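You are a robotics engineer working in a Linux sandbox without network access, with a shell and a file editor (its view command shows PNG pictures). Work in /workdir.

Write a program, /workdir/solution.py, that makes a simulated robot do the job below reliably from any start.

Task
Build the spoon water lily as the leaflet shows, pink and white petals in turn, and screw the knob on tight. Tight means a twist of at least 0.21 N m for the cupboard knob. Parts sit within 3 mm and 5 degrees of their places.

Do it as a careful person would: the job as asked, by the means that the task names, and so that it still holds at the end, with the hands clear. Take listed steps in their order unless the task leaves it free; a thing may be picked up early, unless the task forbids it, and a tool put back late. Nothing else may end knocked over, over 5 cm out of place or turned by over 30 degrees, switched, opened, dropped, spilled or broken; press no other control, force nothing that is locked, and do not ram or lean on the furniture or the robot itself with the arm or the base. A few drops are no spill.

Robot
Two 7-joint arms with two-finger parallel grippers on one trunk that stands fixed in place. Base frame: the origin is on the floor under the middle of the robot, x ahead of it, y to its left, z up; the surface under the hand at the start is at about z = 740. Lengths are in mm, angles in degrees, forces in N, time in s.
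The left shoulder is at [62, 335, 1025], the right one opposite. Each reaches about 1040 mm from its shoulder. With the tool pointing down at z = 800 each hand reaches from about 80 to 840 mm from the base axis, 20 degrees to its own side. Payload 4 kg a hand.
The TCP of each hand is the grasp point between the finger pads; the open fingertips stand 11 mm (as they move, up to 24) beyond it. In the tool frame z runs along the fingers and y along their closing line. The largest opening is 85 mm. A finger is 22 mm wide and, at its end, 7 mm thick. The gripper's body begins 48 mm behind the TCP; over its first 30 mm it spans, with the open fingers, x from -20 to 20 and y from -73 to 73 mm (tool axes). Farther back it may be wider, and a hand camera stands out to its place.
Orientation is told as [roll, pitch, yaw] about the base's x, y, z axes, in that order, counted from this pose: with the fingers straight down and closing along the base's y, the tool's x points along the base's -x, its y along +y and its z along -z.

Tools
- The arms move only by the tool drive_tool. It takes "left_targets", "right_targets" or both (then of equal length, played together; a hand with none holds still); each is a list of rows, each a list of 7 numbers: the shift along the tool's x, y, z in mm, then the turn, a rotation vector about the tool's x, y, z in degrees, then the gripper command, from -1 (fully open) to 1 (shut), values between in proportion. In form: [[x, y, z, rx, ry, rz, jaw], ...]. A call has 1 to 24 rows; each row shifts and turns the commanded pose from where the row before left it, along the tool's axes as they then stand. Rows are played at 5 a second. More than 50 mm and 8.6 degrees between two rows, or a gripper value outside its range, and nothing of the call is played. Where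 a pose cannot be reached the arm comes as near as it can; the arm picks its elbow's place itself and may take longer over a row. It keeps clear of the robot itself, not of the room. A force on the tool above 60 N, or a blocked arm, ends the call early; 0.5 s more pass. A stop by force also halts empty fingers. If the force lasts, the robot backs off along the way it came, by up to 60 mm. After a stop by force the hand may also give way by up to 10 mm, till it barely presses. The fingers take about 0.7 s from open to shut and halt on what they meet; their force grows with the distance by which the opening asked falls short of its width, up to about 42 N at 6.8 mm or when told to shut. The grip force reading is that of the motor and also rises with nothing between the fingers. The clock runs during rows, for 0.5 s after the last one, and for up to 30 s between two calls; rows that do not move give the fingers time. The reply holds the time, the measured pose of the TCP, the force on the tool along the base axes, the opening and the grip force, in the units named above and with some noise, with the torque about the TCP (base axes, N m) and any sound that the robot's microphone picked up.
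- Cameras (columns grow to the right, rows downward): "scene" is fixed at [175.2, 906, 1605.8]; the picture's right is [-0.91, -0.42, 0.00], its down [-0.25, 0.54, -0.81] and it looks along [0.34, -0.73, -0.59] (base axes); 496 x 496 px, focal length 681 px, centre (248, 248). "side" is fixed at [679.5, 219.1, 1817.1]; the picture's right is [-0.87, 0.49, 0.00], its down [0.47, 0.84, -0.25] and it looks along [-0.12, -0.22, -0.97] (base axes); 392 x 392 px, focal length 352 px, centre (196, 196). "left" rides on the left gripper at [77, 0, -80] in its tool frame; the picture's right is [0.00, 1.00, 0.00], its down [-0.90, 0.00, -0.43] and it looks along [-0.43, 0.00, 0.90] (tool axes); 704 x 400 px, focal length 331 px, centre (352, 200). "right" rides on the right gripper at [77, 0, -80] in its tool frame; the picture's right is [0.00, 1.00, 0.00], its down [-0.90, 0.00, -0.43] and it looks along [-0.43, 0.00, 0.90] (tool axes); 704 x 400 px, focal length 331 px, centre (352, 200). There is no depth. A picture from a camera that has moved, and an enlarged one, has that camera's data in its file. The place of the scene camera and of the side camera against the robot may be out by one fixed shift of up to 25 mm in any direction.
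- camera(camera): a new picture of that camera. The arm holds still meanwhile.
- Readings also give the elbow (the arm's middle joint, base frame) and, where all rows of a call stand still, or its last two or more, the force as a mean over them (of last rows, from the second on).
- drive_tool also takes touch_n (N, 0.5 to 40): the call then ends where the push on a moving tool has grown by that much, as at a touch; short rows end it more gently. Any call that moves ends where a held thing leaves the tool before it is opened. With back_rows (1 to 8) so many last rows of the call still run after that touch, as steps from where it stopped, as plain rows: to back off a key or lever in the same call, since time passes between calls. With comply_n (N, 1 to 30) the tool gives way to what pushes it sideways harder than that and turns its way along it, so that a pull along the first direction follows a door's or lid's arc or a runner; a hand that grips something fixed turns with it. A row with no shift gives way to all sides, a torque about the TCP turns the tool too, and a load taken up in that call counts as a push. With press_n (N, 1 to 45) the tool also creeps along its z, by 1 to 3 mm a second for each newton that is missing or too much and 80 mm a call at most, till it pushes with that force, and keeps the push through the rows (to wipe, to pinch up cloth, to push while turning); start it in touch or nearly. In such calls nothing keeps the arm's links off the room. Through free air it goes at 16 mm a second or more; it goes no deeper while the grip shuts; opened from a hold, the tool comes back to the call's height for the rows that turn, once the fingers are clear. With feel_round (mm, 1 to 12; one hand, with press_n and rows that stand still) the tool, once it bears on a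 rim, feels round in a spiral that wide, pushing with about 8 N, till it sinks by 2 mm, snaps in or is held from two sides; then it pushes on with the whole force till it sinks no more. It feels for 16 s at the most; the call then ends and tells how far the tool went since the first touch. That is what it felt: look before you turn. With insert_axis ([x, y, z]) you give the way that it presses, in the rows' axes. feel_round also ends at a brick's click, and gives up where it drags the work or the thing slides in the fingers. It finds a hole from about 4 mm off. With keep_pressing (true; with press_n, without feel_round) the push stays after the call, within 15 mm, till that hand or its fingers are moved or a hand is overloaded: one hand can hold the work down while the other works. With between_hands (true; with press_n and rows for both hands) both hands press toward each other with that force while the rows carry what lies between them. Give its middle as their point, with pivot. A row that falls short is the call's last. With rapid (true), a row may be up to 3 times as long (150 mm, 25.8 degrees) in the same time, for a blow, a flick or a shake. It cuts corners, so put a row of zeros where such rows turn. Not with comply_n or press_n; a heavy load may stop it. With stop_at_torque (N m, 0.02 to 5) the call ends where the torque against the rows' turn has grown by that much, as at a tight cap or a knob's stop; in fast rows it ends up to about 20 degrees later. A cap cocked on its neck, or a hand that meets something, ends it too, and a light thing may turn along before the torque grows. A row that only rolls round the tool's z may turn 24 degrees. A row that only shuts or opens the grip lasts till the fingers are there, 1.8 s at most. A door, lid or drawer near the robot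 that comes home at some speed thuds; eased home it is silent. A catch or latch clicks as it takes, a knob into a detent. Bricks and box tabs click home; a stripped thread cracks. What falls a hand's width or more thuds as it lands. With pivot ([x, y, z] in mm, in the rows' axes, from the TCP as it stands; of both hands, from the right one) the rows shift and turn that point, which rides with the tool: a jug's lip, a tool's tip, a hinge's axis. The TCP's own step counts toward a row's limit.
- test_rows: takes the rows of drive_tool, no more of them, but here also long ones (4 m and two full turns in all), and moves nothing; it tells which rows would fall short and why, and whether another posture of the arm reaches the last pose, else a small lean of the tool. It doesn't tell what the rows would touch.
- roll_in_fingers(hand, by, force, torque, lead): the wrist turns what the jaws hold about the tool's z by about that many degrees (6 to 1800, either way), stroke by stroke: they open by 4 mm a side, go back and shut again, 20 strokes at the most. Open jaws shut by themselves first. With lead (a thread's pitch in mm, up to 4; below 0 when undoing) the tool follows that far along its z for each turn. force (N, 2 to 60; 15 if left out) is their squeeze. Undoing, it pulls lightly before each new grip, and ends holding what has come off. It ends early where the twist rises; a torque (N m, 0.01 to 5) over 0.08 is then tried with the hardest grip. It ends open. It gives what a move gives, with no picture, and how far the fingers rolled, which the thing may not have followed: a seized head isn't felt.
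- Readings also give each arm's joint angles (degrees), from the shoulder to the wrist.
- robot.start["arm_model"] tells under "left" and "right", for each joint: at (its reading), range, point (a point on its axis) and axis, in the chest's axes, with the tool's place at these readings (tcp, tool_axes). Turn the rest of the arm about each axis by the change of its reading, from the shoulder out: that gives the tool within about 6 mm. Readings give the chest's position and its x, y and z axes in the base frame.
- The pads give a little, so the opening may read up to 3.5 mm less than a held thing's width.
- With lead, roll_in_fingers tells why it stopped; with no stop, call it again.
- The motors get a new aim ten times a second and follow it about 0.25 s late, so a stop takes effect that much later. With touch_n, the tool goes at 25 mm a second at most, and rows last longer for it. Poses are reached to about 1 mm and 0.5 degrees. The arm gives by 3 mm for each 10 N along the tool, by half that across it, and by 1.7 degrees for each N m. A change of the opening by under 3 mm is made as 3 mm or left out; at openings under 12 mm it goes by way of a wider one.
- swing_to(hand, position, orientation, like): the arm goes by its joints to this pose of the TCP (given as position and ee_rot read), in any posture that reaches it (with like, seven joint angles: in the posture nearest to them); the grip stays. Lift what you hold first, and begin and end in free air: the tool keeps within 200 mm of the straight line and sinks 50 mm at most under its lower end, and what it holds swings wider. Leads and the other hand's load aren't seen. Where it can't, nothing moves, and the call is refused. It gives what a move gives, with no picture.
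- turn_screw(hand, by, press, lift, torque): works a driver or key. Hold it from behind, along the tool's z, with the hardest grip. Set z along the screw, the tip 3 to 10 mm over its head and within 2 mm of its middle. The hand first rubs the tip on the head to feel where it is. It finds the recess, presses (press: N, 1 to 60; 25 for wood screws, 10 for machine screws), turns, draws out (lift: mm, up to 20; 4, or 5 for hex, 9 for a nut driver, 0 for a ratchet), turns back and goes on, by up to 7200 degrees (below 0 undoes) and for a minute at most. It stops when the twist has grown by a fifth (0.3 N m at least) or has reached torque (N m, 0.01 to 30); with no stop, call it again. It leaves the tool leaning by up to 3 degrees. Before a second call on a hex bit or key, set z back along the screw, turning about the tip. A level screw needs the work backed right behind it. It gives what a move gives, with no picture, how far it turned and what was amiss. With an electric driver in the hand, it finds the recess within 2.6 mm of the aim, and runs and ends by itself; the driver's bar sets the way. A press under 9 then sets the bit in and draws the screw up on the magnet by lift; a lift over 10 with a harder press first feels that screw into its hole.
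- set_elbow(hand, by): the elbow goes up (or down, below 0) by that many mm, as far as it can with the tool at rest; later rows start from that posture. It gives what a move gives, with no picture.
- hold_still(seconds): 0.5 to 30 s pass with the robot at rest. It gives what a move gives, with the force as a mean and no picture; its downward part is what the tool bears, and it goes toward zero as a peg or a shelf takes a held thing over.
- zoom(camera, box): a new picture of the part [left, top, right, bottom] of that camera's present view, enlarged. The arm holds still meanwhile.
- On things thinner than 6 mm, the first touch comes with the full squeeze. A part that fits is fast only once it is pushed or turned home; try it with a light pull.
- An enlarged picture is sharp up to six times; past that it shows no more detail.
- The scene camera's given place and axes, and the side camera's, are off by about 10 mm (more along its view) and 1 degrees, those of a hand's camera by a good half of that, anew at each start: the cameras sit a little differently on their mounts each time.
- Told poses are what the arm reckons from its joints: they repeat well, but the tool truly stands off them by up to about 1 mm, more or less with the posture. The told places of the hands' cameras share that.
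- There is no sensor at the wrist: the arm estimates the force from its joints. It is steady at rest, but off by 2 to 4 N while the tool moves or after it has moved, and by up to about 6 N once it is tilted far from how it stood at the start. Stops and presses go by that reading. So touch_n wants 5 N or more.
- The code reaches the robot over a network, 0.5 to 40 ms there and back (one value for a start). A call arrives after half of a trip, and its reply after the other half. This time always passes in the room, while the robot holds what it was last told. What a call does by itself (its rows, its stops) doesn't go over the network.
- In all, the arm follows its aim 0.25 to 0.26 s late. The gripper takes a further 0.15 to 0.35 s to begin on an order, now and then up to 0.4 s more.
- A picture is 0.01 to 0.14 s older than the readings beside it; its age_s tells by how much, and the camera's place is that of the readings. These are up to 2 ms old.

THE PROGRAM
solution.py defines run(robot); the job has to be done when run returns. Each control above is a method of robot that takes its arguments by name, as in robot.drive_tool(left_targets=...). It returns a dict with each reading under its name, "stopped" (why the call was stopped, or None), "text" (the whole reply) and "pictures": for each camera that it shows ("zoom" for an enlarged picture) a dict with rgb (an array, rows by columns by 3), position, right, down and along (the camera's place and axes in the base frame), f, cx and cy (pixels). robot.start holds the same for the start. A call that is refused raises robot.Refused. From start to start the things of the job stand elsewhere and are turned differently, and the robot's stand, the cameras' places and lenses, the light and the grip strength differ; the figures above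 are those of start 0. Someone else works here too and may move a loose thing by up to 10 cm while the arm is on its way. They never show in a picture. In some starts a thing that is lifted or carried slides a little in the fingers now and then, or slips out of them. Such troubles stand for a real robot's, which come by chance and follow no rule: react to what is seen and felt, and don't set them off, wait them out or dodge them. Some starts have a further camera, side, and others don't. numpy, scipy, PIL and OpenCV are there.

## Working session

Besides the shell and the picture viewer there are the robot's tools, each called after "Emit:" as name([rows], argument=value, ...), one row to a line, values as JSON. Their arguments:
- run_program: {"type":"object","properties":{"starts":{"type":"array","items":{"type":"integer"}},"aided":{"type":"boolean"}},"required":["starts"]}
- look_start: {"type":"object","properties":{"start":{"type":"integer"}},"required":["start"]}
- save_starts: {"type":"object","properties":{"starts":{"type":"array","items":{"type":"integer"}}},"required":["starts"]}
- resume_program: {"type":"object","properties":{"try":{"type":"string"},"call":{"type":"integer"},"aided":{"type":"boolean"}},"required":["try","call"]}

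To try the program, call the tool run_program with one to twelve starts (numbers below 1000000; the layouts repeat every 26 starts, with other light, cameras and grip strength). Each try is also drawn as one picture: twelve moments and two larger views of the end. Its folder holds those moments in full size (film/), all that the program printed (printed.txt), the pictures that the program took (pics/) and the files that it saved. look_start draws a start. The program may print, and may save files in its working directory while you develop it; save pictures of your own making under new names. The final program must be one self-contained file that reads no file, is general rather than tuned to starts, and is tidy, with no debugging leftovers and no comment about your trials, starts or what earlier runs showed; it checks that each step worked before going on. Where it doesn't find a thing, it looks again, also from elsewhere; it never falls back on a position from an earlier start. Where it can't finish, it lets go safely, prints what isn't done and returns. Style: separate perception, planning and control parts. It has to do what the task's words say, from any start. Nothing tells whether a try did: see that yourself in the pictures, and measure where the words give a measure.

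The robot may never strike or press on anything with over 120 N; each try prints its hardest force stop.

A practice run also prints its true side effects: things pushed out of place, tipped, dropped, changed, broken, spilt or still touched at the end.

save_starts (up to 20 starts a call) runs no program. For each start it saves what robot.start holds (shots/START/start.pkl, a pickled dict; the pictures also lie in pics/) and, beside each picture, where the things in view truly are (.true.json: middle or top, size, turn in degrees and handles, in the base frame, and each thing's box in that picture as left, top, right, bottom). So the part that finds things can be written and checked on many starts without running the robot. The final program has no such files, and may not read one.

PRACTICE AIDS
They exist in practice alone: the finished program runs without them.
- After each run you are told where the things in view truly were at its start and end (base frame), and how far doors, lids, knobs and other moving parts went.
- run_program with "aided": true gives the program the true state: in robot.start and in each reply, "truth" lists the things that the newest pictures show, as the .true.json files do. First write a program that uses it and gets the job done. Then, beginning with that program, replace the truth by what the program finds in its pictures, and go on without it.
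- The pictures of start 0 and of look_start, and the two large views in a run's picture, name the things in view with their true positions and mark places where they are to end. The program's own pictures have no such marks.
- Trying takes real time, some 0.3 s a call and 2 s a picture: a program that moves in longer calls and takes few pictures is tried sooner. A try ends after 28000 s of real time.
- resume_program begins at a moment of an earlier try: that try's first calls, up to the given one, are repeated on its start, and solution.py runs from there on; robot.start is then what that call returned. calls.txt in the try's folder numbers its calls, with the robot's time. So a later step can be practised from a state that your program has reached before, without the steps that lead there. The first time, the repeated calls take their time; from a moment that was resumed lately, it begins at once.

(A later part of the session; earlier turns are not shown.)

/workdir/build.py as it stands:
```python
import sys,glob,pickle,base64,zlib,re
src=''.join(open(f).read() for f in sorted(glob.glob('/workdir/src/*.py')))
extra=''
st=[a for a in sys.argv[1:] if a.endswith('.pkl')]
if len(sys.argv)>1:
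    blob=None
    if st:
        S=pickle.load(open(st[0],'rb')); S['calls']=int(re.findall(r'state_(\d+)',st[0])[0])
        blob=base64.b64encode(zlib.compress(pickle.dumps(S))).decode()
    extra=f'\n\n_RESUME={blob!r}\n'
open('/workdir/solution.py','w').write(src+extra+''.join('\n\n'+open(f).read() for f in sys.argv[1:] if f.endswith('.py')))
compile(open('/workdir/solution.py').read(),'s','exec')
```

Emit:
resume_program(try="053_start155", call=1537)

```text
start 155: the program ran to its end; ended at 2660 s after 207 calls; force stops 0; side effects: none; picture: runs/055_start155/film.png
truly, at the start (base frame, mm): lily stand middle [593.0, -8.0, 795.0], turned -177.0 degrees; tart tin middle [380.0, -110.0, 748.0], turned -69.0 degrees; large hub middle [454.0, -316.0, 756.0], turned 22.0 degrees; soup spoon middle [467.0, 97.0, 743.0], turned -101.0 degrees; soup spoon middle [380.0, 184.0, 743.0], turned -93.0 degrees; soup spoon middle [733.0, 30.0, 743.0], turned -137.0 degrees; soup spoon middle [610.0, 123.0, 761.0], turned 93.0 degrees; soup spoon middle [790.0, 343.0, 743.0], turned -145.0 degrees; soup spoon middle [464.0, 406.0, 743.0], turned -145.0 degrees; soup spoon middle [746.0, 110.0, 743.0], turned 129.0 degrees; soup spoon middle [454.0, 292.0, 743.0], turned -168.0 degrees; small hub middle [671.0, -419.0, 761.0], turned 46.0 degrees; teaspoon middle [777.0, -424.0, 742.0], turned 109.0 degrees; teaspoon middle [657.0, -112.0, 742.0], turned -13.0 degrees; teaspoon middle [546.0, -212.0, 742.0], turned 18.0 degrees; teaspoon middle [613.0, -126.0, 742.0], turned 162.0 degrees
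truly, at the end (base frame, mm): lily stand middle [593.0, -8.0, 795.0], turned -177.0 degrees; tart tin middle [594.0, -8.0, 770.0], turned -43.0 degrees; large hub middle [594.0, -8.0, 780.0], turned -121.0 degrees; soup spoon middle [534.0, 28.0, 787.0], turned 149.0 degrees; soup spoon middle [577.0, 59.0, 787.0], turned 104.0 degrees; soup spoon middle [653.0, -44.0, 787.0], turned -31.0 degrees; soup spoon middle [611.0, -76.0, 787.0], turned -76.0 degrees; soup spoon middle [558.0, -68.0, 787.0], turned -121.0 degrees; soup spoon middle [526.0, -25.0, 787.0], turned -166.0 degrees; soup spoon middle [630.0, 51.0, 787.0], turned 59.0 degrees; soup spoon middle [661.0, 8.0, 787.0], turned 14.0 degrees; small hub middle [593.0, -9.0, 818.0], turned 27.0 degrees; teaspoon middle [595.0, 40.0, 817.0], turned 87.0 degrees; teaspoon middle [637.0, 14.0, 817.0], turned 27.0 degrees; teaspoon middle [592.0, -57.0, 817.0], turned -93.0 degrees; teaspoon middle [634.0, -35.0, 817.0], turned -33.0 degrees
[1545] Trying again: the knob lies otherwise than it seemed.
[1560] Trying again: there is less room round the knob than it seemed.
[1742] The lily is built, and its knob is tightened with about 0.33 N m.
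```

```bash
cd /workdir && cat runs/055*/log.txt | cut -c1-170 | head -70
```

```text
[1537 2135s] TAKE right knob [399.8  -1.2 740. ] yaw-0.4 tilt0.0 pitch-0 roll-0 w31 lean0 direct slot None cost 0.0
[1545 2148s]    close_in FAIL score 0.60 n149 [404.   -9.1 744.5] yaw127.4 tilt43.3
[1545 2148s] PRINT Trying again: the knob lies otherwise than it seemed.
[1545 2148s]    at right [ 44.  39.  -0.  99.   1.  42. 135.] [399.  -1. 809.] open 42.8
[1546 2150s] TAKE left knob [399.3  -1.1 768. ] yaw-179.1 tilt180.0 pitch-142 roll32 w31 lean48 CLEAR slot None cost 5.3
[1560 2205s]    close_in d=[-0.3   0.59  1.59] r=[0.3 0.5 1.2] score 0.84 n376 
[1560 2205s] PRINT Trying again: there is less room round the knob than it seemed.
[1560 2205s]    at left [ 15.  58.  -4.  88. -42.  66. 146.] [409.   9. 776.] open 42.8
[1561 2206s] TAKE left knob [399.5  -0.5 766.4] yaw179.7 tilt179.5 pitch148 roll-28 w31 lean41 CLEAR slot None cost 5.9
[1572 2254s]    close_in d=[ 1.09 -0.82 -0.57] r=[-0.3 -0.3  0.6] score 0.73 n357 
[1578 2261s]    check_hold d=[ 0.23 -0.06  0.83] r=[0.7 0.6 0.6] score 0.74 n84 
[1578 2261s]    take width 30.8  
[1584 2275s]    check_hold d=[-1.38  0.08  1.44] r=[-1.3  2.5 -0.2] score 0.71 n82 
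[1589 2281s]    let_go [429.7  78.7 757.7] yaw135.1 tilt89.9  
[1606 2293s]    review +knob [431.5  78.2 755.6] yaw140.4 tilt89.1 s0.81
[1606 2293s]    look_over [421.  70. 758.] []  cpu4
[1606 2293s] TAKE left knob [431.5  78.2 755.6] yaw140.4 tilt89.1 pitch-47 roll-0 w31 lean43 CLEAR slot None cost 2.3
[1617 2321s]    close_in d=[0.53 0.17 0.4 ] r=[ 1.3 -2.4 -0.9] score 0.80 n201 
[1625 2330s]    check_hold d=[-1.11  0.14  0.13] r=[ 0.2 -0.   0. ] score 0.73 n74 
[1625 2330s]    take width 31.5  
[1631 2345s]    check_hold d=[ 0.44  0.08 -0.07] r=[-0.  -0.4 -0.3] score 0.76 n75 
[1636 2352s]    let_go [420.3  70.5 740.8] yaw45.4 tilt0.1  
[1656 2369s]    review +knob [421.4  71.1 740.3] yaw45.0 tilt0.0 s0.82
[1656 2369s]    look_over [420.  71. 753.] []  cpu4
[1656 2369s] TAKE left knob [421.4  71.1 740.3] yaw45.0 tilt0.0 pitch-0 roll-0 w31 lean0 direct slot None cost 0.0
[1666 2388s]    close_in d=[-0.11  0.34  0.67] r=[-0.  -0.   0.3] score 0.77 n183 
[1676 2398s]    check_hold d=[-0.86  0.33  0.8 ] r=[0.1 0.4 0.2] score 0.74 n68 
[1676 2398s]    take width 31.2  
[1682 2406s]    measure_base d=[0.09 0.01 0.01] r=[ 0.   0.  -0.2] score 0.65 n15 
[1684 2407s]    check_hold d=[-0.19 -0.03  0.33] r=[-0.  -0.1  0. ] score 0.74 n69 
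[1688 2410s]    check_hold d=[-0.05  0.11 -0.01] r=[ 0.3  0.1 -0.2] score 0.74 n69 
[1691 2412s]    call drive_tool {'touch_n': 7} stopped: stopped in row 3 (left hand): touch {} [593.8, -8.8, 884.6] [1.0, 2.5, 1.0] 31.2 [-0.47, 0.02, 0.03]
[1694 2415s]    check_hold d=[-0.03  0.01  0.02] r=[0.  0.1 0.1] score 0.74 n69 
[1699 2419s]    call drive_tool {'touch_n': 7} stopped: stopped in row 4 (left hand): touch {} [592.7, -8.0, 881.9] [1.8, 1.0, 0.5] 31.2 [-0.23, 0.29, 0.21]
[1699 2421s]    insert slot None lean 1 d=[-0.95  0.12  0.78] r=[-0.2 -0.2 -0.1] F=[1.8, 1.0, 0.5]  
[1700 2421s]    call roll_in_fingers {} stopped: None {'fingers rolled': 720.0, 'strokes': 5} [592.6, -8.0, 881.0] [1.5, 1.2, 0.9] 46.0 [-0.44, 0.07, 0.09]
[1705 2490s]    call roll_in_fingers {} stopped: None {'fingers rolled': 720.0, 'strokes': 5} [592.4, -7.9, 878.5] [1.7, 1.1, 1.0] 46.0 [-0.36, 0.04, 0.05]
[1710 2550s]    call roll_in_fingers {} stopped: None {'fingers rolled': 720.0, 'strokes': 5} [593.0, -7.8, 877.1] [2.2, 1.6, 2.4] 46.7 [-0.45, 0.03, -0.01]
[1715 2611s]    call roll_in_fingers {} stopped: the twist at the wrist rose to the torque asked for {'fingers rolled': 11.0, 'strokes': 2} [593.1, -8.3, 876.6] [-1.1, 1.
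[1739 2652s]    tighten 0.330 d=[-0.37 -0.52  0.19] r=[ 0.1 -0.3 36.2]  
[1742 2655s]    let_go [593.5  -9.3 843.8] yaw146.9 tilt1.3  
[1742 2655s] PRINT The lily is built, and its knob is tightened with about 0.33 N m.
[1744 2660s] END cpu 246
```

View /workdir/runs/055_start155/film.png

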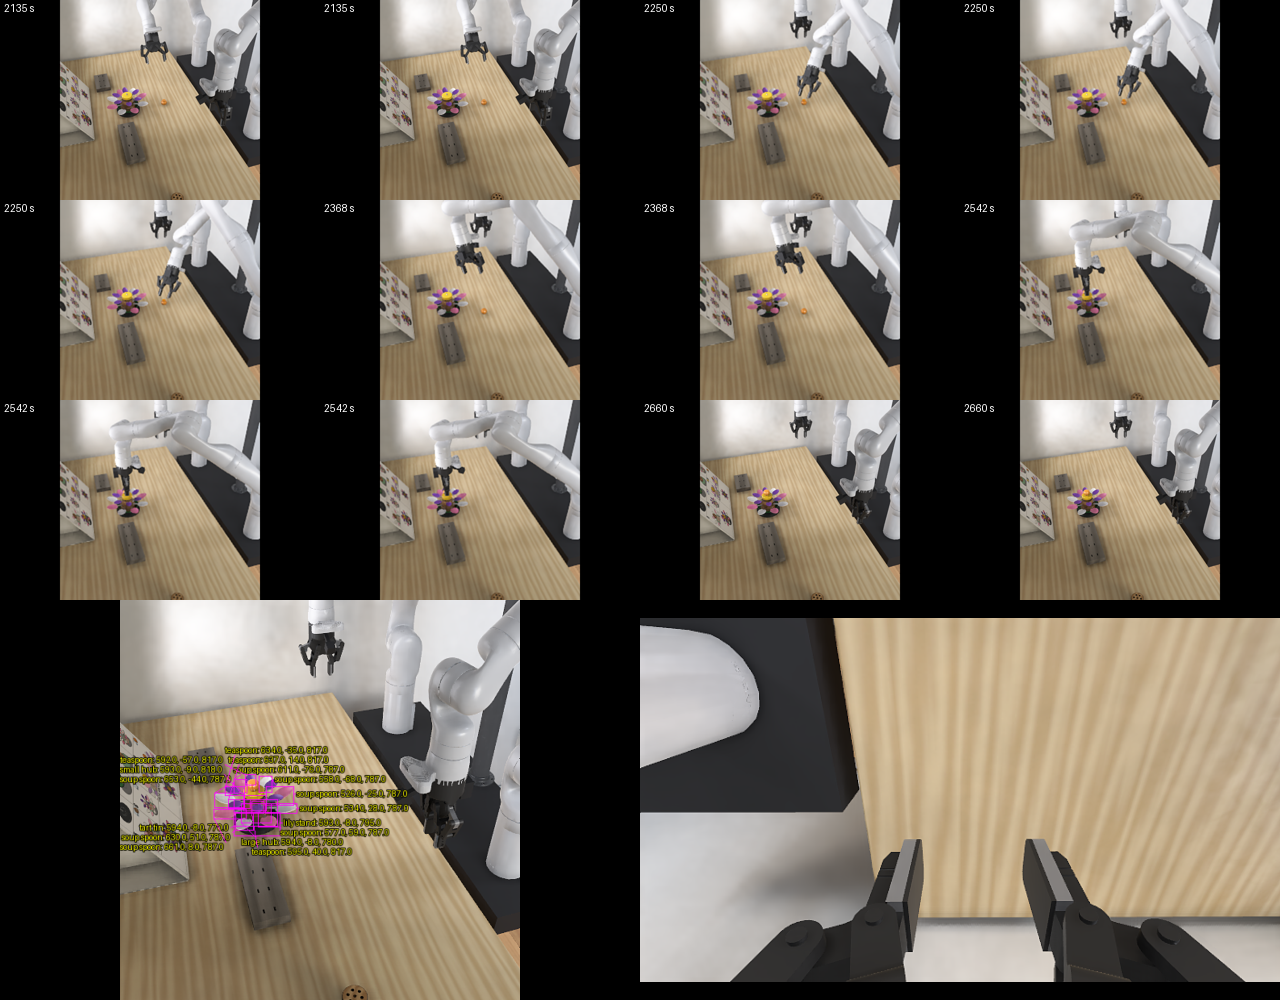

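```bash
cd /workdir && python build.py hooks.py
```

```text
(no output)
```

Emit:
run_program(starts=[168,169,170,171,172,173,174,175,176,177,178,179])

```text
start 168: the program ran to its end; ended at 1890 s after 1221 calls; force stops 0; side effects: none; picture: runs/056_start168/film.png
truly, at the start (base frame, mm): lily stand middle [601.0, -194.0, 795.0], turned -3.0 degrees; tart tin middle [470.0, -384.0, 748.0], turned 10.0 degrees; large hub middle [440.0, -551.0, 756.0], turned 21.0 degrees; soup spoon middle [464.0, 234.0, 743.0], turned 164.0 degrees; soup spoon middle [664.0, -41.0, 743.0], turned -93.0 degrees; soup spoon middle [581.0, 181.0, 761.0], turned 2.0 degrees; soup spoon middle [364.0, 56.0, 743.0], turned -147.0 degrees; soup spoon middle [600.0, 69.0, 763.0], turned 51.0 degrees; soup spoon middle [842.0, 127.0, 743.0], turned 83.0 degrees; soup spoon middle [466.0, -131.0, 743.0], turned 78.0 degrees; soup spoon middle [767.0, 175.0, 743.0], turned 135.0 degrees; small hub middle [616.0, -539.0, 761.0], turned 148.0 degrees; teaspoon middle [761.0, -53.0, 742.0], turned 121.0 degrees; teaspoon middle [668.0, -359.0, 765.0], turned -176.0 degrees; teaspoon middle [672.0, -410.0, 765.0], turned -176.0 degrees; teaspoon middle [470.0, -260.0, 742.0], turned 128.0 degrees
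truly, at the end (base frame, mm): lily stand middle [601.0, -194.0, 795.0], turned -4.0 degrees; tart tin middle [602.0, -194.0, 770.0], turned -170.0 degrees; large hub middle [602.0, -194.0, 780.0], turned -121.0 degrees; soup spoon middle [542.0, -158.0, 787.0], turned 149.0 degrees; soup spoon middle [534.0, -210.0, 787.0], turned -166.0 degrees; soup spoon middle [661.0, -230.0, 787.0], turned -31.0 degrees; soup spoon middle [618.0, -261.0, 787.0], turned -76.0 degrees; soup spoon middle [566.0, -253.0, 787.0], turned -121.0 degrees; soup spoon middle [670.0, -178.0, 787.0], turned 14.0 degrees; soup spoon middle [638.0, -135.0, 787.0], turned 59.0 degrees; soup spoon middle [586.0, -126.0, 787.0], turned 104.0 degrees; small hub middle [602.0, -193.0, 818.0], turned 176.0 degrees; teaspoon middle [580.0, -149.0, 817.0], turned 116.0 degrees; teaspoon middle [624.0, -236.0, 817.0], turned -64.0 degrees; teaspoon middle [629.0, -152.0, 817.0], turned 56.0 degrees; teaspoon middle [575.0, -234.0, 817.0], turned -124.0 degrees
[1219] The lily is built, and its knob is tightened with about 0.29 N m.

start 169: the program ran to its end; ended at 2513 s after 1665 calls; force stops 0; side effects: none; picture: runs/056_start169/film.png
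truly, at the start (base frame, mm): lily stand middle [643.0, 11.0, 795.0], turned -98.0 degrees; tart tin middle [509.0, -223.0, 748.0], turned -92.0 degrees; large hub middle [604.0, -484.0, 756.0], turned -134.0 degrees; soup spoon middle [570.0, 334.0, 743.0], turned 91.0 degrees; soup spoon middle [759.0, 446.0, 743.0], turned 142.0 degrees; soup spoon middle [793.0, 280.0, 743.0], turned -173.0 degrees; soup spoon middle [481.0, 214.0, 743.0], turned 102.0 degrees; soup spoon middle [379.0, 101.0, 743.0], turned -67.0 degrees; soup spoon middle [502.0, 334.0, 743.0], turned 158.0 degrees; soup spoon middle [649.0, 118.0, 743.0], turned 17.0 degrees; soup spoon middle [750.0, -34.0, 743.0], turned 90.0 degrees; small hub middle [598.0, -369.0, 761.0], turned 56.0 degrees; teaspoon middle [481.0, -28.0, 742.0], turned -137.0 degrees; teaspoon middle [766.0, -389.0, 742.0], turned -73.0 degrees; teaspoon middle [604.0, -71.0, 742.0], turned -89.0 degrees; teaspoon middle [547.0, 71.0, 742.0], turned -119.0 degrees
truly, at the end (base frame, mm): lily stand middle [647.0, 14.0, 795.0], turned -105.0 degrees; tart tin middle [647.0, 13.0, 770.0], turned -85.0 degrees; large hub middle [647.0, 14.0, 780.0], turned -110.0 degrees; soup spoon middle [713.0, -10.0, 787.0], turned -20.0 degrees; soup spoon middle [619.0, 77.0, 787.0], turned 115.0 degrees; soup spoon middle [671.0, 79.0, 787.0], turned 70.0 degrees; soup spoon middle [677.0, -49.0, 787.0], turned -65.0 degrees; soup spoon middle [582.0, 39.0, 787.0], turned 160.0 degrees; soup spoon middle [584.0, -15.0, 787.0], turned -155.0 degrees; soup spoon middle [623.0, -51.0, 787.0], turned -110.0 degrees; soup spoon middle [711.0, 42.0, 787.0], turned 25.0 degrees; small hub middle [647.0, 14.0, 818.0], turned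 41.0 degrees; teaspoon middle [684.0, 46.0, 817.0], turned 41.0 degrees; teaspoon middle [601.0, 29.0, 817.0], turned 161.0 degrees; teaspoon middle [657.0, -34.0, 817.0], turned -79.0 degrees; teaspoon middle [611.0, -18.0, 817.0], turned -139.0 degrees
[356] Trying again: there is less room round the pink spoon than it seemed.
[512] Trying again: a swing was stopped: stopped (left hand): the held thing left the tool; the commanded pose is no
[768] Trying again: there is less room round the white spoon than it seemed.
[784] Trying again: the white spoon can't be reached: the fingers met something.
[925] Trying again: a swing was stopped: stopped (left hand): the held thing left the tool; the commanded pose is no
[1320] Trying again: there is less room round the teaspoon than it seemed.
[1662] The lily is built, and its knob is tightened with about 0.31 N m.

start 170: the program ran to its end; ended at 1955 s after 1317 calls; force stops 0; side effects: none; picture: runs/056_start170/film.png
truly, at the start (base frame, mm): lily stand middle [611.0, -191.0, 795.0], turned 129.0 degrees; tart tin middle [515.0, -355.0, 748.0], turned -175.0 degrees; large hub middle [338.0, -235.0, 756.0], turned -53.0 degrees; soup spoon middle [500.0, 185.0, 743.0], turned 162.0 degrees; soup spoon middle [813.0, 307.0, 743.0], turned -180.0 degrees; soup spoon middle [581.0, -50.0, 743.0], turned -173.0 degrees; soup spoon middle [538.0, 112.0, 743.0], turned 26.0 degrees; soup spoon middle [374.0, 3.0, 743.0], turned 59.0 degrees; soup spoon middle [682.0, 155.0, 767.0], turned 0.0 degrees; soup spoon middle [860.0, 138.0, 743.0], turned 152.0 degrees; soup spoon middle [679.0, -10.0, 743.0], turned -160.0 degrees; small hub middle [692.0, -545.0, 761.0], turned 179.0 degrees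; teaspoon middle [493.0, -198.0, 742.0], turned 120.0 degrees; teaspoon middle [761.0, -160.0, 742.0], turned -111.0 degrees; teaspoon middle [811.0, -397.0, 742.0], turned -19.0 degrees; teaspoon middle [540.0, -583.0, 742.0], turned 176.0 degrees
truly, at the end (base frame, mm): lily stand middle [611.0, -191.0, 795.0], turned 128.0 degrees; tart tin middle [612.0, -191.0, 770.0], turned -170.0 degrees; large hub middle [611.0, -191.0, 780.0], turned -92.0 degrees; soup spoon middle [561.0, -238.0, 787.0], turned -137.0 degrees; soup spoon middle [614.0, -121.0, 787.0], turned 88.0 degrees; soup spoon middle [659.0, -242.0, 787.0], turned -47.0 degrees; soup spoon middle [681.0, -193.0, 787.0], turned -2.0 degrees; soup spoon middle [662.0, -143.0, 787.0], turned 43.0 degrees; soup spoon middle [542.0, -188.0, 787.0], turned 178.0 degrees; soup spoon middle [564.0, -140.0, 787.0], turned 133.0 degrees; soup spoon middle [610.0, -260.0, 787.0], turned -92.0 degrees; small hub middle [612.0, -191.0, 818.0], turned -137.0 degrees; teaspoon middle [647.0, -157.0, 817.0], turned 43.0 degrees; teaspoon middle [623.0, -238.0, 817.0], turned -77.0 degrees; teaspoon middle [601.0, -144.0, 817.0], turned 103.0 degrees; teaspoon middle [565.0, -177.0, 817.0], turned 163.0 degrees
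[294] Trying again: there is less room round the teaspoon than it seemed.
[542] Trying again: a swing was stopped: stopped (left hand): the held thing left the tool; the commanded pose is no
[937] Trying again: a swing was stopped: stopped (right hand): the held thing left the tool; the commanded pose is n
[1008] Trying again: the teaspoon lies otherwise than it seemed.
[1315] The lily is built, and its knob is tightened with about 0.31 N m.

start 171: the program ran to its end; ended at 2037 s after 1361 calls; force stops 0; side effects: none; picture: runs/056_start171/film.png
truly, at the start (base frame, mm): lily stand middle [390.0, 117.0, 795.0], turned 82.0 degrees; tart tin middle [536.0, -222.0, 748.0], turned -86.0 degrees; large hub middle [838.0, -414.0, 756.0], turned 179.0 degrees; soup spoon middle [519.0, 313.0, 743.0], turned 25.0 degrees; soup spoon middle [753.0, 395.0, 743.0], turned 167.0 degrees; soup spoon middle [693.0, 236.0, 743.0], turned -85.0 degrees; soup spoon middle [638.0, -67.0, 743.0], turned 19.0 degrees; soup spoon middle [687.0, 92.0, 743.0], turned -136.0 degrees; soup spoon middle [540.0, 415.0, 743.0], turned 175.0 degrees; soup spoon middle [785.0, 281.0, 743.0], turned 49.0 degrees; soup spoon middle [414.0, 275.0, 743.0], turned -1.0 degrees; small hub middle [534.0, -379.0, 761.0], turned 139.0 degrees; teaspoon middle [667.0, -411.0, 742.0], turned 120.0 degrees; teaspoon middle [587.0, 35.0, 742.0], turned 160.0 degrees; teaspoon middle [400.0, -337.0, 742.0], turned -70.0 degrees; teaspoon middle [721.0, -128.0, 760.0], turned -164.0 degrees
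truly, at the end (base frame, mm): lily stand middle [390.0, 117.0, 795.0], turned 82.0 degrees; tart tin middle [390.0, 117.0, 770.0], turned -91.0 degrees; large hub middle [389.0, 117.0, 780.0], turned 164.0 degrees; soup spoon middle [450.0, 151.0, 787.0], turned 29.0 degrees; soup spoon middle [407.0, 184.0, 787.0], turned 74.0 degrees; soup spoon middle [423.0, 57.0, 787.0], turned -61.0 degrees; soup spoon middle [322.0, 136.0, 787.0], turned 164.0 degrees; soup spoon middle [329.0, 83.0, 787.0], turned -151.0 degrees; soup spoon middle [370.0, 50.0, 787.0], turned -106.0 degrees; soup spoon middle [355.0, 178.0, 787.0], turned 119.0 degrees; soup spoon middle [456.0, 99.0, 787.0], turned -16.0 degrees; small hub middle [390.0, 117.0, 818.0], turned 1.0 degrees; teaspoon middle [439.0, 118.0, 817.0], turned 1.0 degrees; teaspoon middle [367.0, 74.0, 817.0], turned -119.0 degrees; teaspoon middle [365.0, 158.0, 817.0], turned 121.0 degrees; teaspoon middle [341.0, 116.0, 817.0], turned -179.0 degrees
[208] Trying again: the pink spoon is no longer where it was.
[450] Trying again: the pink spoon lies otherwise than it seemed.
[546] Trying again: the pink spoon lies otherwise than it seemed.
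[692] Trying again: a move was stopped: stopped in row 3 (right hand): the held thing left the tool; the commanded p
[1055] Trying again: a swing was stopped: stopped (right hand): the held thing left the tool; the commanded pose is n
[1206] Trying again: the knob lies otherwise than it seemed.
[1218] Trying again: the knob lies otherwise than it seemed.
[1360] The lily is built, and its knob is tightened with about 0.36 N m.

start 172: the program ran to its end; ended at 1919 s after 1247 calls; force stops 0; side effects: none; picture: runs/056_start172/film.png
truly, at the start (base frame, mm): lily stand middle [654.0, -153.0, 795.0], turned 96.0 degrees; tart tin middle [470.0, -207.0, 748.0], turned -179.0 degrees; large hub middle [525.0, -450.0, 756.0], turned -90.0 degrees; soup spoon middle [828.0, 166.0, 743.0], turned 123.0 degrees; soup spoon middle [329.0, 172.0, 743.0], turned 30.0 degrees; soup spoon middle [616.0, 120.0, 760.0], turned -9.0 degrees; soup spoon middle [436.0, -18.0, 743.0], turned -83.0 degrees; soup spoon middle [756.0, 299.0, 743.0], turned 65.0 degrees; soup spoon middle [474.0, 267.0, 743.0], turned -117.0 degrees; soup spoon middle [506.0, -15.0, 743.0], turned -23.0 degrees; soup spoon middle [473.0, 99.0, 743.0], turned 60.0 degrees; small hub middle [427.0, -352.0, 761.0], turned -42.0 degrees; teaspoon middle [615.0, 38.0, 742.0], turned -44.0 degrees; teaspoon middle [507.0, -357.0, 742.0], turned 40.0 degrees; teaspoon middle [663.0, -436.0, 742.0], turned 3.0 degrees; teaspoon middle [691.0, -293.0, 761.0], turned -146.0 degrees
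truly, at the end (base frame, mm): lily stand middle [654.0, -154.0, 795.0], turned 96.0 degrees; tart tin middle [654.0, -153.0, 770.0], turned -170.0 degrees; large hub middle [654.0, -154.0, 780.0], turned 148.0 degrees; soup spoon middle [595.0, -117.0, 787.0], turned 148.0 degrees; soup spoon middle [639.0, -86.0, 787.0], turned 103.0 degrees; soup spoon middle [618.0, -213.0, 787.0], turned -122.0 degrees; soup spoon middle [722.0, -138.0, 787.0], turned 13.0 degrees; soup spoon middle [691.0, -95.0, 787.0], turned 58.0 degrees; soup spoon middle [587.0, -170.0, 787.0], turned -167.0 degrees; soup spoon middle [714.0, -190.0, 787.0], turned -32.0 degrees; soup spoon middle [671.0, -222.0, 787.0], turned -77.0 degrees; small hub middle [654.0, -155.0, 818.0], turned 118.0 degrees; teaspoon middle [630.0, -112.0, 817.0], turned 118.0 degrees; teaspoon middle [679.0, -113.0, 817.0], turned 58.0 degrees; teaspoon middle [702.0, -156.0, 817.0], turned -2.0 degrees; teaspoon middle [628.0, -196.0, 817.0], turned -122.0 degrees
[210] Trying again: there is less room round the teaspoon than it seemed.
[309] Trying again: a move was stopped: stopped in row 3 (right hand): the held thing left the tool; the commanded p
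[1245] The lily is built, and its knob is tightened with about 0.39 N m.

start 173: the program ran to its end; ended at 2084 s after 1403 calls; force stops 0; side effects: none; picture: runs/056_start173/film.png
truly, at the start (base frame, mm): lily stand middle [695.0, 75.0, 795.0], turned -80.0 degrees; tart tin middle [540.0, -249.0, 748.0], turned -96.0 degrees; large hub middle [532.0, -373.0, 756.0], turned -97.0 degrees; soup spoon middle [563.0, 297.0, 743.0], turned 99.0 degrees; soup spoon middle [381.0, 320.0, 743.0], turned -71.0 degrees; soup spoon middle [504.0, 407.0, 743.0], turned 113.0 degrees; soup spoon middle [543.0, -41.0, 743.0], turned -40.0 degrees; soup spoon middle [518.0, 191.0, 743.0], turned 136.0 degrees; soup spoon middle [697.0, 230.0, 743.0], turned -84.0 degrees; soup spoon middle [750.0, 295.0, 743.0], turned 23.0 degrees; soup spoon middle [694.0, 508.0, 743.0], turned -92.0 degrees; small hub middle [415.0, -148.0, 761.0], turned -2.0 degrees; teaspoon middle [561.0, 13.0, 742.0], turned 137.0 degrees; teaspoon middle [650.0, -393.0, 742.0], turned 0.0 degrees; teaspoon middle [658.0, -277.0, 760.0], turned 91.0 degrees; teaspoon middle [672.0, -90.0, 742.0], turned 0.0 degrees
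truly, at the end (base frame, mm): lily stand middle [673.0, 88.0, 795.0], turned -75.0 degrees; tart tin middle [673.0, 87.0, 770.0], turned -97.0 degrees; large hub middle [673.0, 88.0, 780.0], turned -1.0 degrees; soup spoon middle [673.0, 19.0, 787.0], turned -91.0 degrees; soup spoon middle [624.0, 39.0, 787.0], turned -136.0 degrees; soup spoon middle [674.0, 158.0, 787.0], turned 89.0 degrees; soup spoon middle [722.0, 39.0, 787.0], turned -46.0 degrees; soup spoon middle [604.0, 89.0, 787.0], turned 179.0 degrees; soup spoon middle [723.0, 137.0, 787.0], turned 44.0 degrees; soup spoon middle [743.0, 87.0, 787.0], turned -1.0 degrees; soup spoon middle [625.0, 138.0, 787.0], turned 134.0 degrees; small hub middle [673.0, 88.0, 818.0], turned 87.0 degrees; teaspoon middle [670.0, 40.0, 817.0], turned -93.0 degrees; teaspoon middle [632.0, 115.0, 817.0], turned 147.0 degrees; teaspoon middle [714.0, 61.0, 817.0], turned -33.0 degrees; teaspoon middle [675.0, 137.0, 817.0], turned 87.0 degrees
[793] Trying again: the teaspoon can't be reached: the fingers met something.
[867] Trying again: the teaspoon can't be reached: the fingers met something.
[1400] The lily is built, and its knob is tightened with about 0.29 N m.

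start 174: the program ran to its end; ended at 1908 s after 1327 calls; force stops 0; side effects: none; picture: runs/056_start174/film.png
truly, at the start (base frame, mm): lily stand middle [553.0, 46.0, 795.0], turned 86.0 degrees; tart tin middle [572.0, -273.0, 748.0], turned -93.0 degrees; large hub middle [420.0, -391.0, 756.0], turned -37.0 degrees; soup spoon middle [558.0, 204.0, 743.0], turned 4.0 degrees; soup spoon middle [834.0, 352.0, 743.0], turned -101.0 degrees; soup spoon middle [631.0, 287.0, 767.0], turned 172.0 degrees; soup spoon middle [788.0, -131.0, 743.0], turned 122.0 degrees; soup spoon middle [475.0, 236.0, 743.0], turned 77.0 degrees; soup spoon middle [650.0, 356.0, 763.0], turned 23.0 degrees; soup spoon middle [684.0, 498.0, 743.0], turned -78.0 degrees; soup spoon middle [737.0, 117.0, 743.0], turned -41.0 degrees; small hub middle [601.0, -454.0, 761.0], turned 6.0 degrees; teaspoon middle [710.0, -227.0, 765.0], turned -176.0 degrees; teaspoon middle [539.0, -175.0, 742.0], turned 10.0 degrees; teaspoon middle [675.0, -109.0, 742.0], turned 97.0 degrees; teaspoon middle [810.0, -482.0, 742.0], turned 44.0 degrees
truly, at the end (base frame, mm): lily stand middle [553.0, 46.0, 795.0], turned 79.0 degrees; tart tin middle [553.0, 46.0, 770.0], turned -115.0 degrees; large hub middle [553.0, 46.0, 780.0], turned -52.0 degrees; soup spoon middle [561.0, 115.0, 787.0], turned 83.0 degrees; soup spoon middle [511.0, 101.0, 787.0], turned 128.0 degrees; soup spoon middle [622.0, 39.0, 787.0], turned -7.0 degrees; soup spoon middle [597.0, -8.0, 787.0], turned -52.0 degrees; soup spoon middle [484.0, 54.0, 787.0], turned 173.0 degrees; soup spoon middle [499.0, 4.0, 787.0], turned -142.0 degrees; soup spoon middle [546.0, -23.0, 787.0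], turned -97.0 degrees; soup spoon middle [607.0, 90.0, 787.0], turned 38.0 degrees; small hub middle [552.0, 46.0, 818.0], turned -39.0 degrees; teaspoon middle [560.0, 95.0, 817.0], turned 81.0 degrees; teaspoon middle [598.0, 64.0, 817.0], turned 21.0 degrees; teaspoon middle [545.0, -2.0, 817.0], turned -99.0 degrees; teaspoon middle [507.0, 29.0, 817.0], turned -159.0 degrees
[338] Trying again: the white spoon is no longer where it was.
[1099] Trying again: there is less room round the teaspoon than it seemed.
[1101] Trying again: a move was stopped: stopped in row 3 (right hand): the arm was blocked; the commanded pose is no
[1103] Trying again: a move was stopped: stopped in row 2 (right hand): the arm was blocked; the commanded pose is no
[1325] The lily is built, and its knob is tightened with about 0.28 N m.

start 175: the program ran to its end; ended at 2048 s after 1281 calls; force stops 0; side effects: none; picture: runs/056_start175/film.png
truly, at the start (base frame, mm): lily stand middle [625.0, 50.0, 795.0], turned -90.0 degrees; tart tin middle [324.0, -217.0, 748.0], turned -149.0 degrees; large hub middle [407.0, -15.0, 756.0], turned 76.0 degrees; soup spoon middle [492.0, 480.0, 743.0], turned 31.0 degrees; soup spoon middle [618.0, 155.0, 743.0], turned -177.0 degrees; soup spoon middle [483.0, 366.0, 743.0], turned -8.0 degrees; soup spoon middle [578.0, 235.0, 767.0], turned 180.0 degrees; soup spoon middle [773.0, 387.0, 743.0], turned -27.0 degrees; soup spoon middle [385.0, 145.0, 743.0], turned 53.0 degrees; soup spoon middle [685.0, 164.0, 743.0], turned 59.0 degrees; soup spoon middle [513.0, -44.0, 743.0], turned 93.0 degrees; small hub middle [498.0, -154.0, 761.0], turned -60.0 degrees; teaspoon middle [717.0, -2.0, 742.0],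 turned -89.0 degrees; teaspoon middle [640.0, -54.0, 742.0], turned 174.0 degrees; teaspoon middle [585.0, -137.0, 742.0], turned -99.0 degrees; teaspoon middle [484.0, -308.0, 742.0], turned -128.0 degrees
truly, at the end (base frame, mm): lily stand middle [625.0, 50.0, 795.0], turned -90.0 degrees; tart tin middle [625.0, 51.0, 770.0], turned -115.0 degrees; large hub middle [625.0, 51.0, 780.0], turned 120.0 degrees; soup spoon middle [607.0, -16.0, 787.0], turned -105.0 degrees; soup spoon middle [660.0, -10.0, 787.0], turned -60.0 degrees; soup spoon middle [644.0, 118.0, 787.0], turned 75.0 degrees; soup spoon middle [686.0, 85.0, 787.0], turned 30.0 degrees; soup spoon middle [692.0, 32.0, 787.0], turned -15.0 degrees; soup spoon middle [591.0, 111.0, 787.0], turned 120.0 degrees; soup spoon middle [558.0, 69.0, 787.0], turned 165.0 degrees; soup spoon middle [565.0, 17.0, 787.0], turned -150.0 degrees; small hub middle [626.0, 50.0, 818.0], turned 74.0 degrees; teaspoon middle [579.0, 38.0, 817.0], turned -166.0 degrees; teaspoon middle [673.0, 62.0, 817.0], turned 14.0 degrees; teaspoon middle [592.0, 86.0, 817.0], turned 134.0 degrees; teaspoon middle [612.0, 3.0, 817.0], turned -106.0 degrees
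[1276] The lily is built, and its knob is tightened with about 0.28 N m.

start 176: the program ran to its end; ended at 1802 s after 1176 calls; force stops 0; side effects: none; picture: runs/056_start176/film.png
truly, at the start (base frame, mm): lily stand middle [672.0, -33.0, 795.0], turned -114.0 degrees; tart tin middle [566.0, -278.0, 748.0], turned 94.0 degrees; large hub middle [361.0, -374.0, 756.0], turned -57.0 degrees; soup spoon middle [544.0, 417.0, 743.0], turned -28.0 degrees; soup spoon middle [567.0, 261.0, 743.0], turned 86.0 degrees; soup spoon middle [437.0, 280.0, 743.0], turned -149.0 degrees; soup spoon middle [502.0, 139.0, 743.0], turned -122.0 degrees; soup spoon middle [837.0, 316.0, 743.0], turned -156.0 degrees; soup spoon middle [675.0, 461.0, 743.0], turned -103.0 degrees; soup spoon middle [540.0, 2.0, 743.0], turned 161.0 degrees; soup spoon middle [794.0, 205.0, 743.0], turned 24.0 degrees; small hub middle [691.0, -491.0, 761.0], turned -66.0 degrees; teaspoon middle [749.0, 99.0, 742.0], turned 171.0 degrees; teaspoon middle [425.0, -220.0, 742.0], turned 102.0 degrees; teaspoon middle [842.0, -532.0, 742.0], turned 114.0 degrees; teaspoon middle [734.0, -216.0, 760.0], turned -161.0 degrees
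truly, at the end (base frame, mm): lily stand middle [672.0, -33.0, 795.0], turned -115.0 degrees; tart tin middle [672.0, -33.0, 770.0], turned 101.0 degrees; large hub middle [673.0, -33.0, 780.0], turned -91.0 degrees; soup spoon middle [674.0, 37.0, 787.0], turned 89.0 degrees; soup spoon middle [624.0, 17.0, 787.0], turned 134.0 degrees; soup spoon middle [742.0, -34.0, 787.0], turned -1.0 degrees; soup spoon middle [721.0, -83.0, 787.0], turned -46.0 degrees; soup spoon middle [603.0, -31.0, 787.0], turned 179.0 degrees; soup spoon middle [622.0, -81.0, 787.0], turned -136.0 degrees; soup spoon middle [671.0, -102.0, 787.0], turned -91.0 degrees; soup spoon middle [723.0, 15.0, 787.0], turned 44.0 degrees; small hub middle [672.0, -33.0, 818.0], turned 147.0 degrees; teaspoon middle [628.0, -55.0, 817.0], turned -153.0 degrees; teaspoon middle [674.0, 15.0, 817.0], turned 87.0 degrees; teaspoon middle [669.0, -82.0, 817.0], turned -93.0 degrees; teaspoon middle [631.0, -7.0, 817.0], turned 147.0 degrees
[1173] The lily is built, and its knob is tightened with about 0.36 N m.

start 177: the program ran to its end; ended at 2099 s after 1362 calls; force stops 0; side effects: none; picture: runs/056_start177/film.png
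truly, at the start (base frame, mm): lily stand middle [625.0, -50.0, 795.0], turned -90.0 degrees; tart tin middle [479.0, -286.0, 748.0], turned 61.0 degrees; large hub middle [528.0, -473.0, 756.0], turned 87.0 degrees; soup spoon middle [507.0, 248.0, 743.0], turned -103.0 degrees; soup spoon middle [512.0, 50.0, 743.0], turned -87.0 degrees; soup spoon middle [593.0, 52.0, 743.0], turned 96.0 degrees; soup spoon middle [562.0, -153.0, 743.0], turned -166.0 degrees; soup spoon middle [556.0, 427.0, 743.0], turned 11.0 degrees; soup spoon middle [734.0, 341.0, 756.0], turned 173.0 degrees; soup spoon middle [857.0, 254.0, 743.0], turned -152.0 degrees; soup spoon middle [417.0, 93.0, 743.0], turned -96.0 degrees; small hub middle [627.0, -484.0, 761.0], turned -86.0 degrees; teaspoon middle [723.0, -183.0, 742.0], turned 50.0 degrees; teaspoon middle [608.0, -280.0, 750.0], turned -84.0 degrees; teaspoon middle [597.0, -398.0, 742.0], turned 90.0 degrees; teaspoon middle [665.0, -159.0, 742.0], turned 155.0 degrees
truly, at the end (base frame, mm): lily stand middle [625.0, -50.0, 795.0], turned -90.0 degrees; tart tin middle [626.0, -50.0, 770.0], turned 55.0 degrees; large hub middle [624.0, -50.0, 780.0], turned 91.0 degrees; soup spoon middle [675.0, -99.0, 787.0], turned -44.0 degrees; soup spoon middle [694.0, -49.0, 787.0], turned 1.0 degrees; soup spoon middle [673.0, 0.0, 787.0], turned 46.0 degrees; soup spoon middle [623.0, 19.0, 787.0], turned 91.0 degrees; soup spoon middle [577.0, -101.0, 787.0], turned -134.0 degrees; soup spoon middle [555.0, -53.0, 787.0], turned -179.0 degrees; soup spoon middle [574.0, -3.0, 787.0], turned 136.0 degrees; soup spoon middle [626.0, -120.0, 787.0], turned -89.0 degrees; small hub middle [625.0, -50.0, 818.0], turned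 -164.0 degrees; teaspoon middle [578.0, -64.0, 817.0], turned -164.0 degrees; teaspoon middle [671.0, -36.0, 817.0], turned 16.0 degrees; teaspoon middle [590.0, -17.0, 817.0], turned 136.0 degrees; teaspoon middle [660.0, -84.0, 817.0], turned -44.0 degrees
[493] Trying again: the pink spoon is no longer where it was.
[1360] The lily is built, and its knob is tightened with about 0.31 N m.

start 178: the program ran to its end; ended at 1909 s after 1237 calls; force stops 0; side effects: none; picture: runs/056_start178/film.png
truly, at the start (base frame, mm): lily stand middle [620.0, 2.0, 795.0], turned -93.0 degrees; tart tin middle [412.0, -213.0, 748.0], turned 140.0 degrees; large hub middle [395.0, -379.0, 756.0], turned -140.0 degrees; soup spoon middle [709.0, 386.0, 743.0], turned 39.0 degrees; soup spoon middle [361.0, 157.0, 743.0], turned 87.0 degrees; soup spoon middle [467.0, -70.0, 743.0], turned 179.0 degrees; soup spoon middle [439.0, 331.0, 743.0], turned 23.0 degrees; soup spoon middle [497.0, 194.0, 743.0], turned -114.0 degrees; soup spoon middle [746.0, 291.0, 743.0], turned -28.0 degrees; soup spoon middle [375.0, -8.0, 743.0], turned 14.0 degrees; soup spoon middle [576.0, 112.0, 743.0], turned 1.0 degrees; small hub middle [879.0, -342.0, 761.0], turned -75.0 degrees; teaspoon middle [717.0, 39.0, 742.0], turned 79.0 degrees; teaspoon middle [722.0, -410.0, 742.0], turned 148.0 degrees; teaspoon middle [686.0, -282.0, 760.0], turned 8.0 degrees; teaspoon middle [584.0, -221.0, 742.0], turned 102.0 degrees
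truly, at the end (base frame, mm): lily stand middle [620.0, 2.0, 795.0], turned -93.0 degrees; tart tin middle [620.0, 1.0, 770.0], turned 144.0 degrees; large hub middle [621.0, 3.0, 780.0], turned 61.0 degrees; soup spoon middle [655.0, 63.0, 787.0], turned 61.0 degrees; soup spoon middle [554.0, -16.0, 787.0], turned -164.0 degrees; soup spoon middle [682.0, -31.0, 787.0], turned -29.0 degrees; soup spoon middle [603.0, 70.0, 787.0], turned 106.0 degrees; soup spoon middle [560.0, 37.0, 787.0], turned 151.0 degrees; soup spoon middle [688.0, 21.0, 787.0], turned 16.0 degrees; soup spoon middle [587.0, -58.0, 787.0], turned -119.0 degrees; soup spoon middle [639.0, -64.0, 787.0], turned -74.0 degrees; small hub middle [621.0, 2.0, 818.0], turned -2.0 degrees; teaspoon middle [595.0, -40.0, 817.0], turned -122.0 degrees; teaspoon middle [670.0, -1.0, 817.0], turned -2.0 degrees; teaspoon middle [643.0, -42.0, 817.0], turned -62.0 degrees; teaspoon middle [599.0, 45.0, 817.0], turned 118.0 degrees
[206] Trying again: there is less room round the teaspoon than it seemed.
[1235] The lily is built, and its knob is tightened with about 0.36 N m.

start 179: the program ran to its end; ended at 2011 s after 1336 calls; force stops 0; side effects: none; picture: runs/056_start179/film.png
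truly, at the start (base frame, mm): lily stand middle [389.0, 67.0, 795.0], turned 58.0 degrees; tart tin middle [488.0, -168.0, 748.0], turned -108.0 degrees; large hub middle [483.0, -309.0, 756.0], turned -99.0 degrees; soup spoon middle [479.0, 203.0, 743.0], turned 12.0 degrees; soup spoon middle [626.0, 568.0, 743.0], turned -113.0 degrees; soup spoon middle [418.0, 384.0, 743.0], turned -125.0 degrees; soup spoon middle [557.0, -8.0, 743.0], turned 84.0 degrees; soup spoon middle [733.0, 471.0, 743.0], turned 61.0 degrees; soup spoon middle [607.0, 381.0, 763.0], turned -20.0 degrees; soup spoon middle [805.0, 314.0, 743.0], turned 78.0 degrees; soup spoon middle [701.0, 232.0, 743.0], turned 63.0 degrees; small hub middle [818.0, -313.0, 761.0], turned -121.0 degrees; teaspoon middle [750.0, -60.0, 742.0], turned -172.0 degrees; teaspoon middle [452.0, -66.0, 742.0], turned 15.0 degrees; teaspoon middle [732.0, -16.0, 742.0], turned 92.0 degrees; teaspoon middle [633.0, 10.0, 742.0], turned 105.0 degrees
truly, at the end (base frame, mm): lily stand middle [389.0, 66.0, 795.0], turned 57.0 degrees; tart tin middle [389.0, 66.0, 770.0], turned -109.0 degrees; large hub middle [390.0, 66.0, 780.0], turned 104.0 degrees; soup spoon middle [354.0, 6.0, 787.0], turned -121.0 degrees; soup spoon middle [322.0, 49.0, 787.0], turned -166.0 degrees; soup spoon middle [449.0, 29.0, 787.0], turned -31.0 degrees; soup spoon middle [406.0, -2.0, 787.0], turned -76.0 degrees; soup spoon middle [426.0, 125.0, 787.0], turned 59.0 degrees; soup spoon middle [373.0, 134.0, 787.0], turned 104.0 degrees; soup spoon middle [331.0, 102.0, 787.0], turned 149.0 degrees; soup spoon middle [457.0, 82.0, 787.0], turned 14.0 degrees; small hub middle [388.0, 67.0, 818.0], turned -180.0 degrees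; teaspoon middle [364.0, 109.0, 817.0], turned 120.0 degrees; teaspoon middle [364.0, 24.0, 817.0], turned -120.0 degrees; teaspoon middle [413.0, 25.0, 817.0], turned -60.0 degrees; teaspoon middle [340.0, 66.0, 817.0], turned -180.0 degrees
[360] Trying again: a move was stopped: stopped in row 3 (left hand): the held thing left the tool; the commanded po
[915] Trying again: a swing was stopped: stopped (left hand): the held thing left the tool; the commanded pose is no
[1044] Trying again: a move was stopped: stopped in row 2 (left hand): the held thing left the tool; the commanded po
[1335] The lily is built, and its knob is tightened with about 0.34 N m.
```

```bash
cd /workdir; cp -r src src_056; grep -n '^\[1\(08\|09\|10\|11\)[0-9] ' runs/056_start174/log.txt | cut -c1-260; grep -c PRESS runs/056*/log.txt; cat runs/056_start174/printed.txt | tail -12 | cut -c1-250
```

```text
223:[1082 1424s]    insert slot 1 lean 5 d=[-0.13  0.1  -1.72] r=[-0.1  0.  -0.4] F=[-0.2, -0.3, 3.0]  
224:[1085 1427s]    let_go [535.8  56.9 801.8] yaw147.5 tilt0.2  
225:[1087 1428s]    confirm d=[-1.62 -0.24  0.05] r=[-0.1  2.5 -0.5] score 0.79 n64 
226:[1087 1428s] TAKE right teaspoon [ 786.8 -505.8  740.9] yaw42.8 tilt29.3 pitch-40 roll-0 w8 lean11 RELAY slot 2 cost 2.0
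227:[1099 1450s]    close_in d=[ 2.11 -0.1  -1.71] r=[ 0.5 -5.6  0.6] score 0.82 n271 
228:[1099 1450s] PRINT Trying again: there is less room round the teaspoon than it seemed.
229:[1099 1450s]    at right [-20.  69.  -4.  37. -11.  64.  68.] [ 794. -493.  793.] open 16.8
230:[1100 1451s] TAKE right teaspoon [ 787.7 -505.2  738.4] yaw43.9 tilt23.7 pitch-30 roll-0 w8 lean7 RELAY slot 2 cost 3.0
231:[1101 1451s]    call drive_tool {} stopped: stopped in row 3 (right hand): the arm was blocked {'the right forearm leant on something, up to 37 N': '', 'stops so far': 1} [786.7, -490.7, 794.8] [-0.3, 0.4, -1.8] 16.8 [0.12, 0.16, 0.11]
232:[1101 1454s] PRINT Trying again: a move was stopped: stopped in row 3 (right hand): the arm was blocked; the commanded pose is now the measured one.
233:[1101 1454s]    at right [-20.  69.  -4.  37. -11.  66.  68.] [ 787. -491.  795.] open 16.8
234:[1102 1455s] TAKE right teaspoon [ 787.7 -505.2  738.4] yaw43.9 tilt23.7 pitch-30 roll-0 w8 lean7 RELAY slot 2 cost 4.0
235:[1103 1455s]    call drive_tool {} stopped: stopped in row 2 (right hand): the arm was blocked {'the right forearm leant on something, up to 25 N': '', 'stops so far': 2} [786.8, -490.1, 807.9] [-1.2, -0.2, -0.5] 16.8 [0.09, -0.01, -0.04]
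236:[1103 1457s] PRINT Trying again: a move was stopped: stopped in row 2 (right hand): the arm was blocked; the commanded pose is now the measured one.
237:[1103 1457s]    at right [-19.  68.  -4.  36. -11.  67.  67.] [ 787. -490.  808.] open 16.8
238:[1104 1459s] TAKE right teaspoon [ 787.7 -505.2  738.4] yaw43.9 tilt23.7 pitch-30 roll-0 w8 lean7 RELAY slot 2 cost 5.0
239:[1115 1473s]    close_in d=[0.05 0.06 0.38] r=[0.4 0.4 0.1] score 0.82 n257 
runs/056_start168/log.txt:0
runs/056_start169/log.txt:0
runs/056_start170/log.txt:0
runs/056_start171/log.txt:0
runs/056_start172/log.txt:0
runs/056_start173/log.txt:0
runs/056_start174/log.txt:0
runs/056_start175/log.txt:0
runs/056_start176/log.txt:0
runs/056_start177/log.txt:0
runs/056_start178/log.txt:0
runs/056_start179/log.txt:0
[338] Trying again: the white spoon is no longer where it was.
[1099] Trying again: there is less room round the teaspoon than it seemed.
[1101] Trying again: a move was stopped: stopped in row 3 (right hand): the arm was blocked; the commanded pose is no
[1103] Trying again: a move was stopped: stopped in row 2 (right hand): the arm was blocked; the commanded pose is no
[1325] The lily is built, and its knob is tightened with about 0.28 N m.
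```

```bash
cd /workdir && grep -n '^\(109[0-9]\|110[0-9]\)\b' runs/056_start174/calls.txt | cut -c1-220; ls runs/056_start174 | head; ls runs/056_start174/film
```

```text
1090:1090 1436.0 s swing_to
1091:1091 1440.2 s swing_to
1092:1092 1441.2 s hold_still
1093:1093 1441.2 s camera
1094:1094 1445.7 s drive_tool
1095:1095 1446.7 s hold_still
1096:1096 1446.7 s zoom
1097:1097 1448.5 s drive_tool
1098:1098 1449.5 s hold_still
1099:1099 1449.5 s zoom
1100:1100 1451.2 s hold_still
1101:1101 1453.6 s drive_tool
1102:1102 1455.1 s hold_still
1103:1103 1457.3 s drive_tool
1104:1104 1458.9 s hold_still
1105:1105 1461.6 s drive_tool
1106:1106 1462.4 s drive_tool
1107:1107 1463.6 s swing_to
1108:1108 1464.6 s hold_still
1109:1109 1464.7 s camera
calls.txt
film
film.png
fit
fit_0116_close_in.jpg
fit_0122_check_hold.jpg
fit_0127_measure_base.jpg
fit_0129_check_hold.jpg
fit_0133_check_hold.jpg
fit_0146_confirm.jpg
00_0s.png
01_58s.png
02_106s.png
03_211s.png
04_295s.png
05_461s.png
06_632s.png
07_916s.png
08_1070s.png
09_1318s.png
10_1540s.png
11_1908s.png
```

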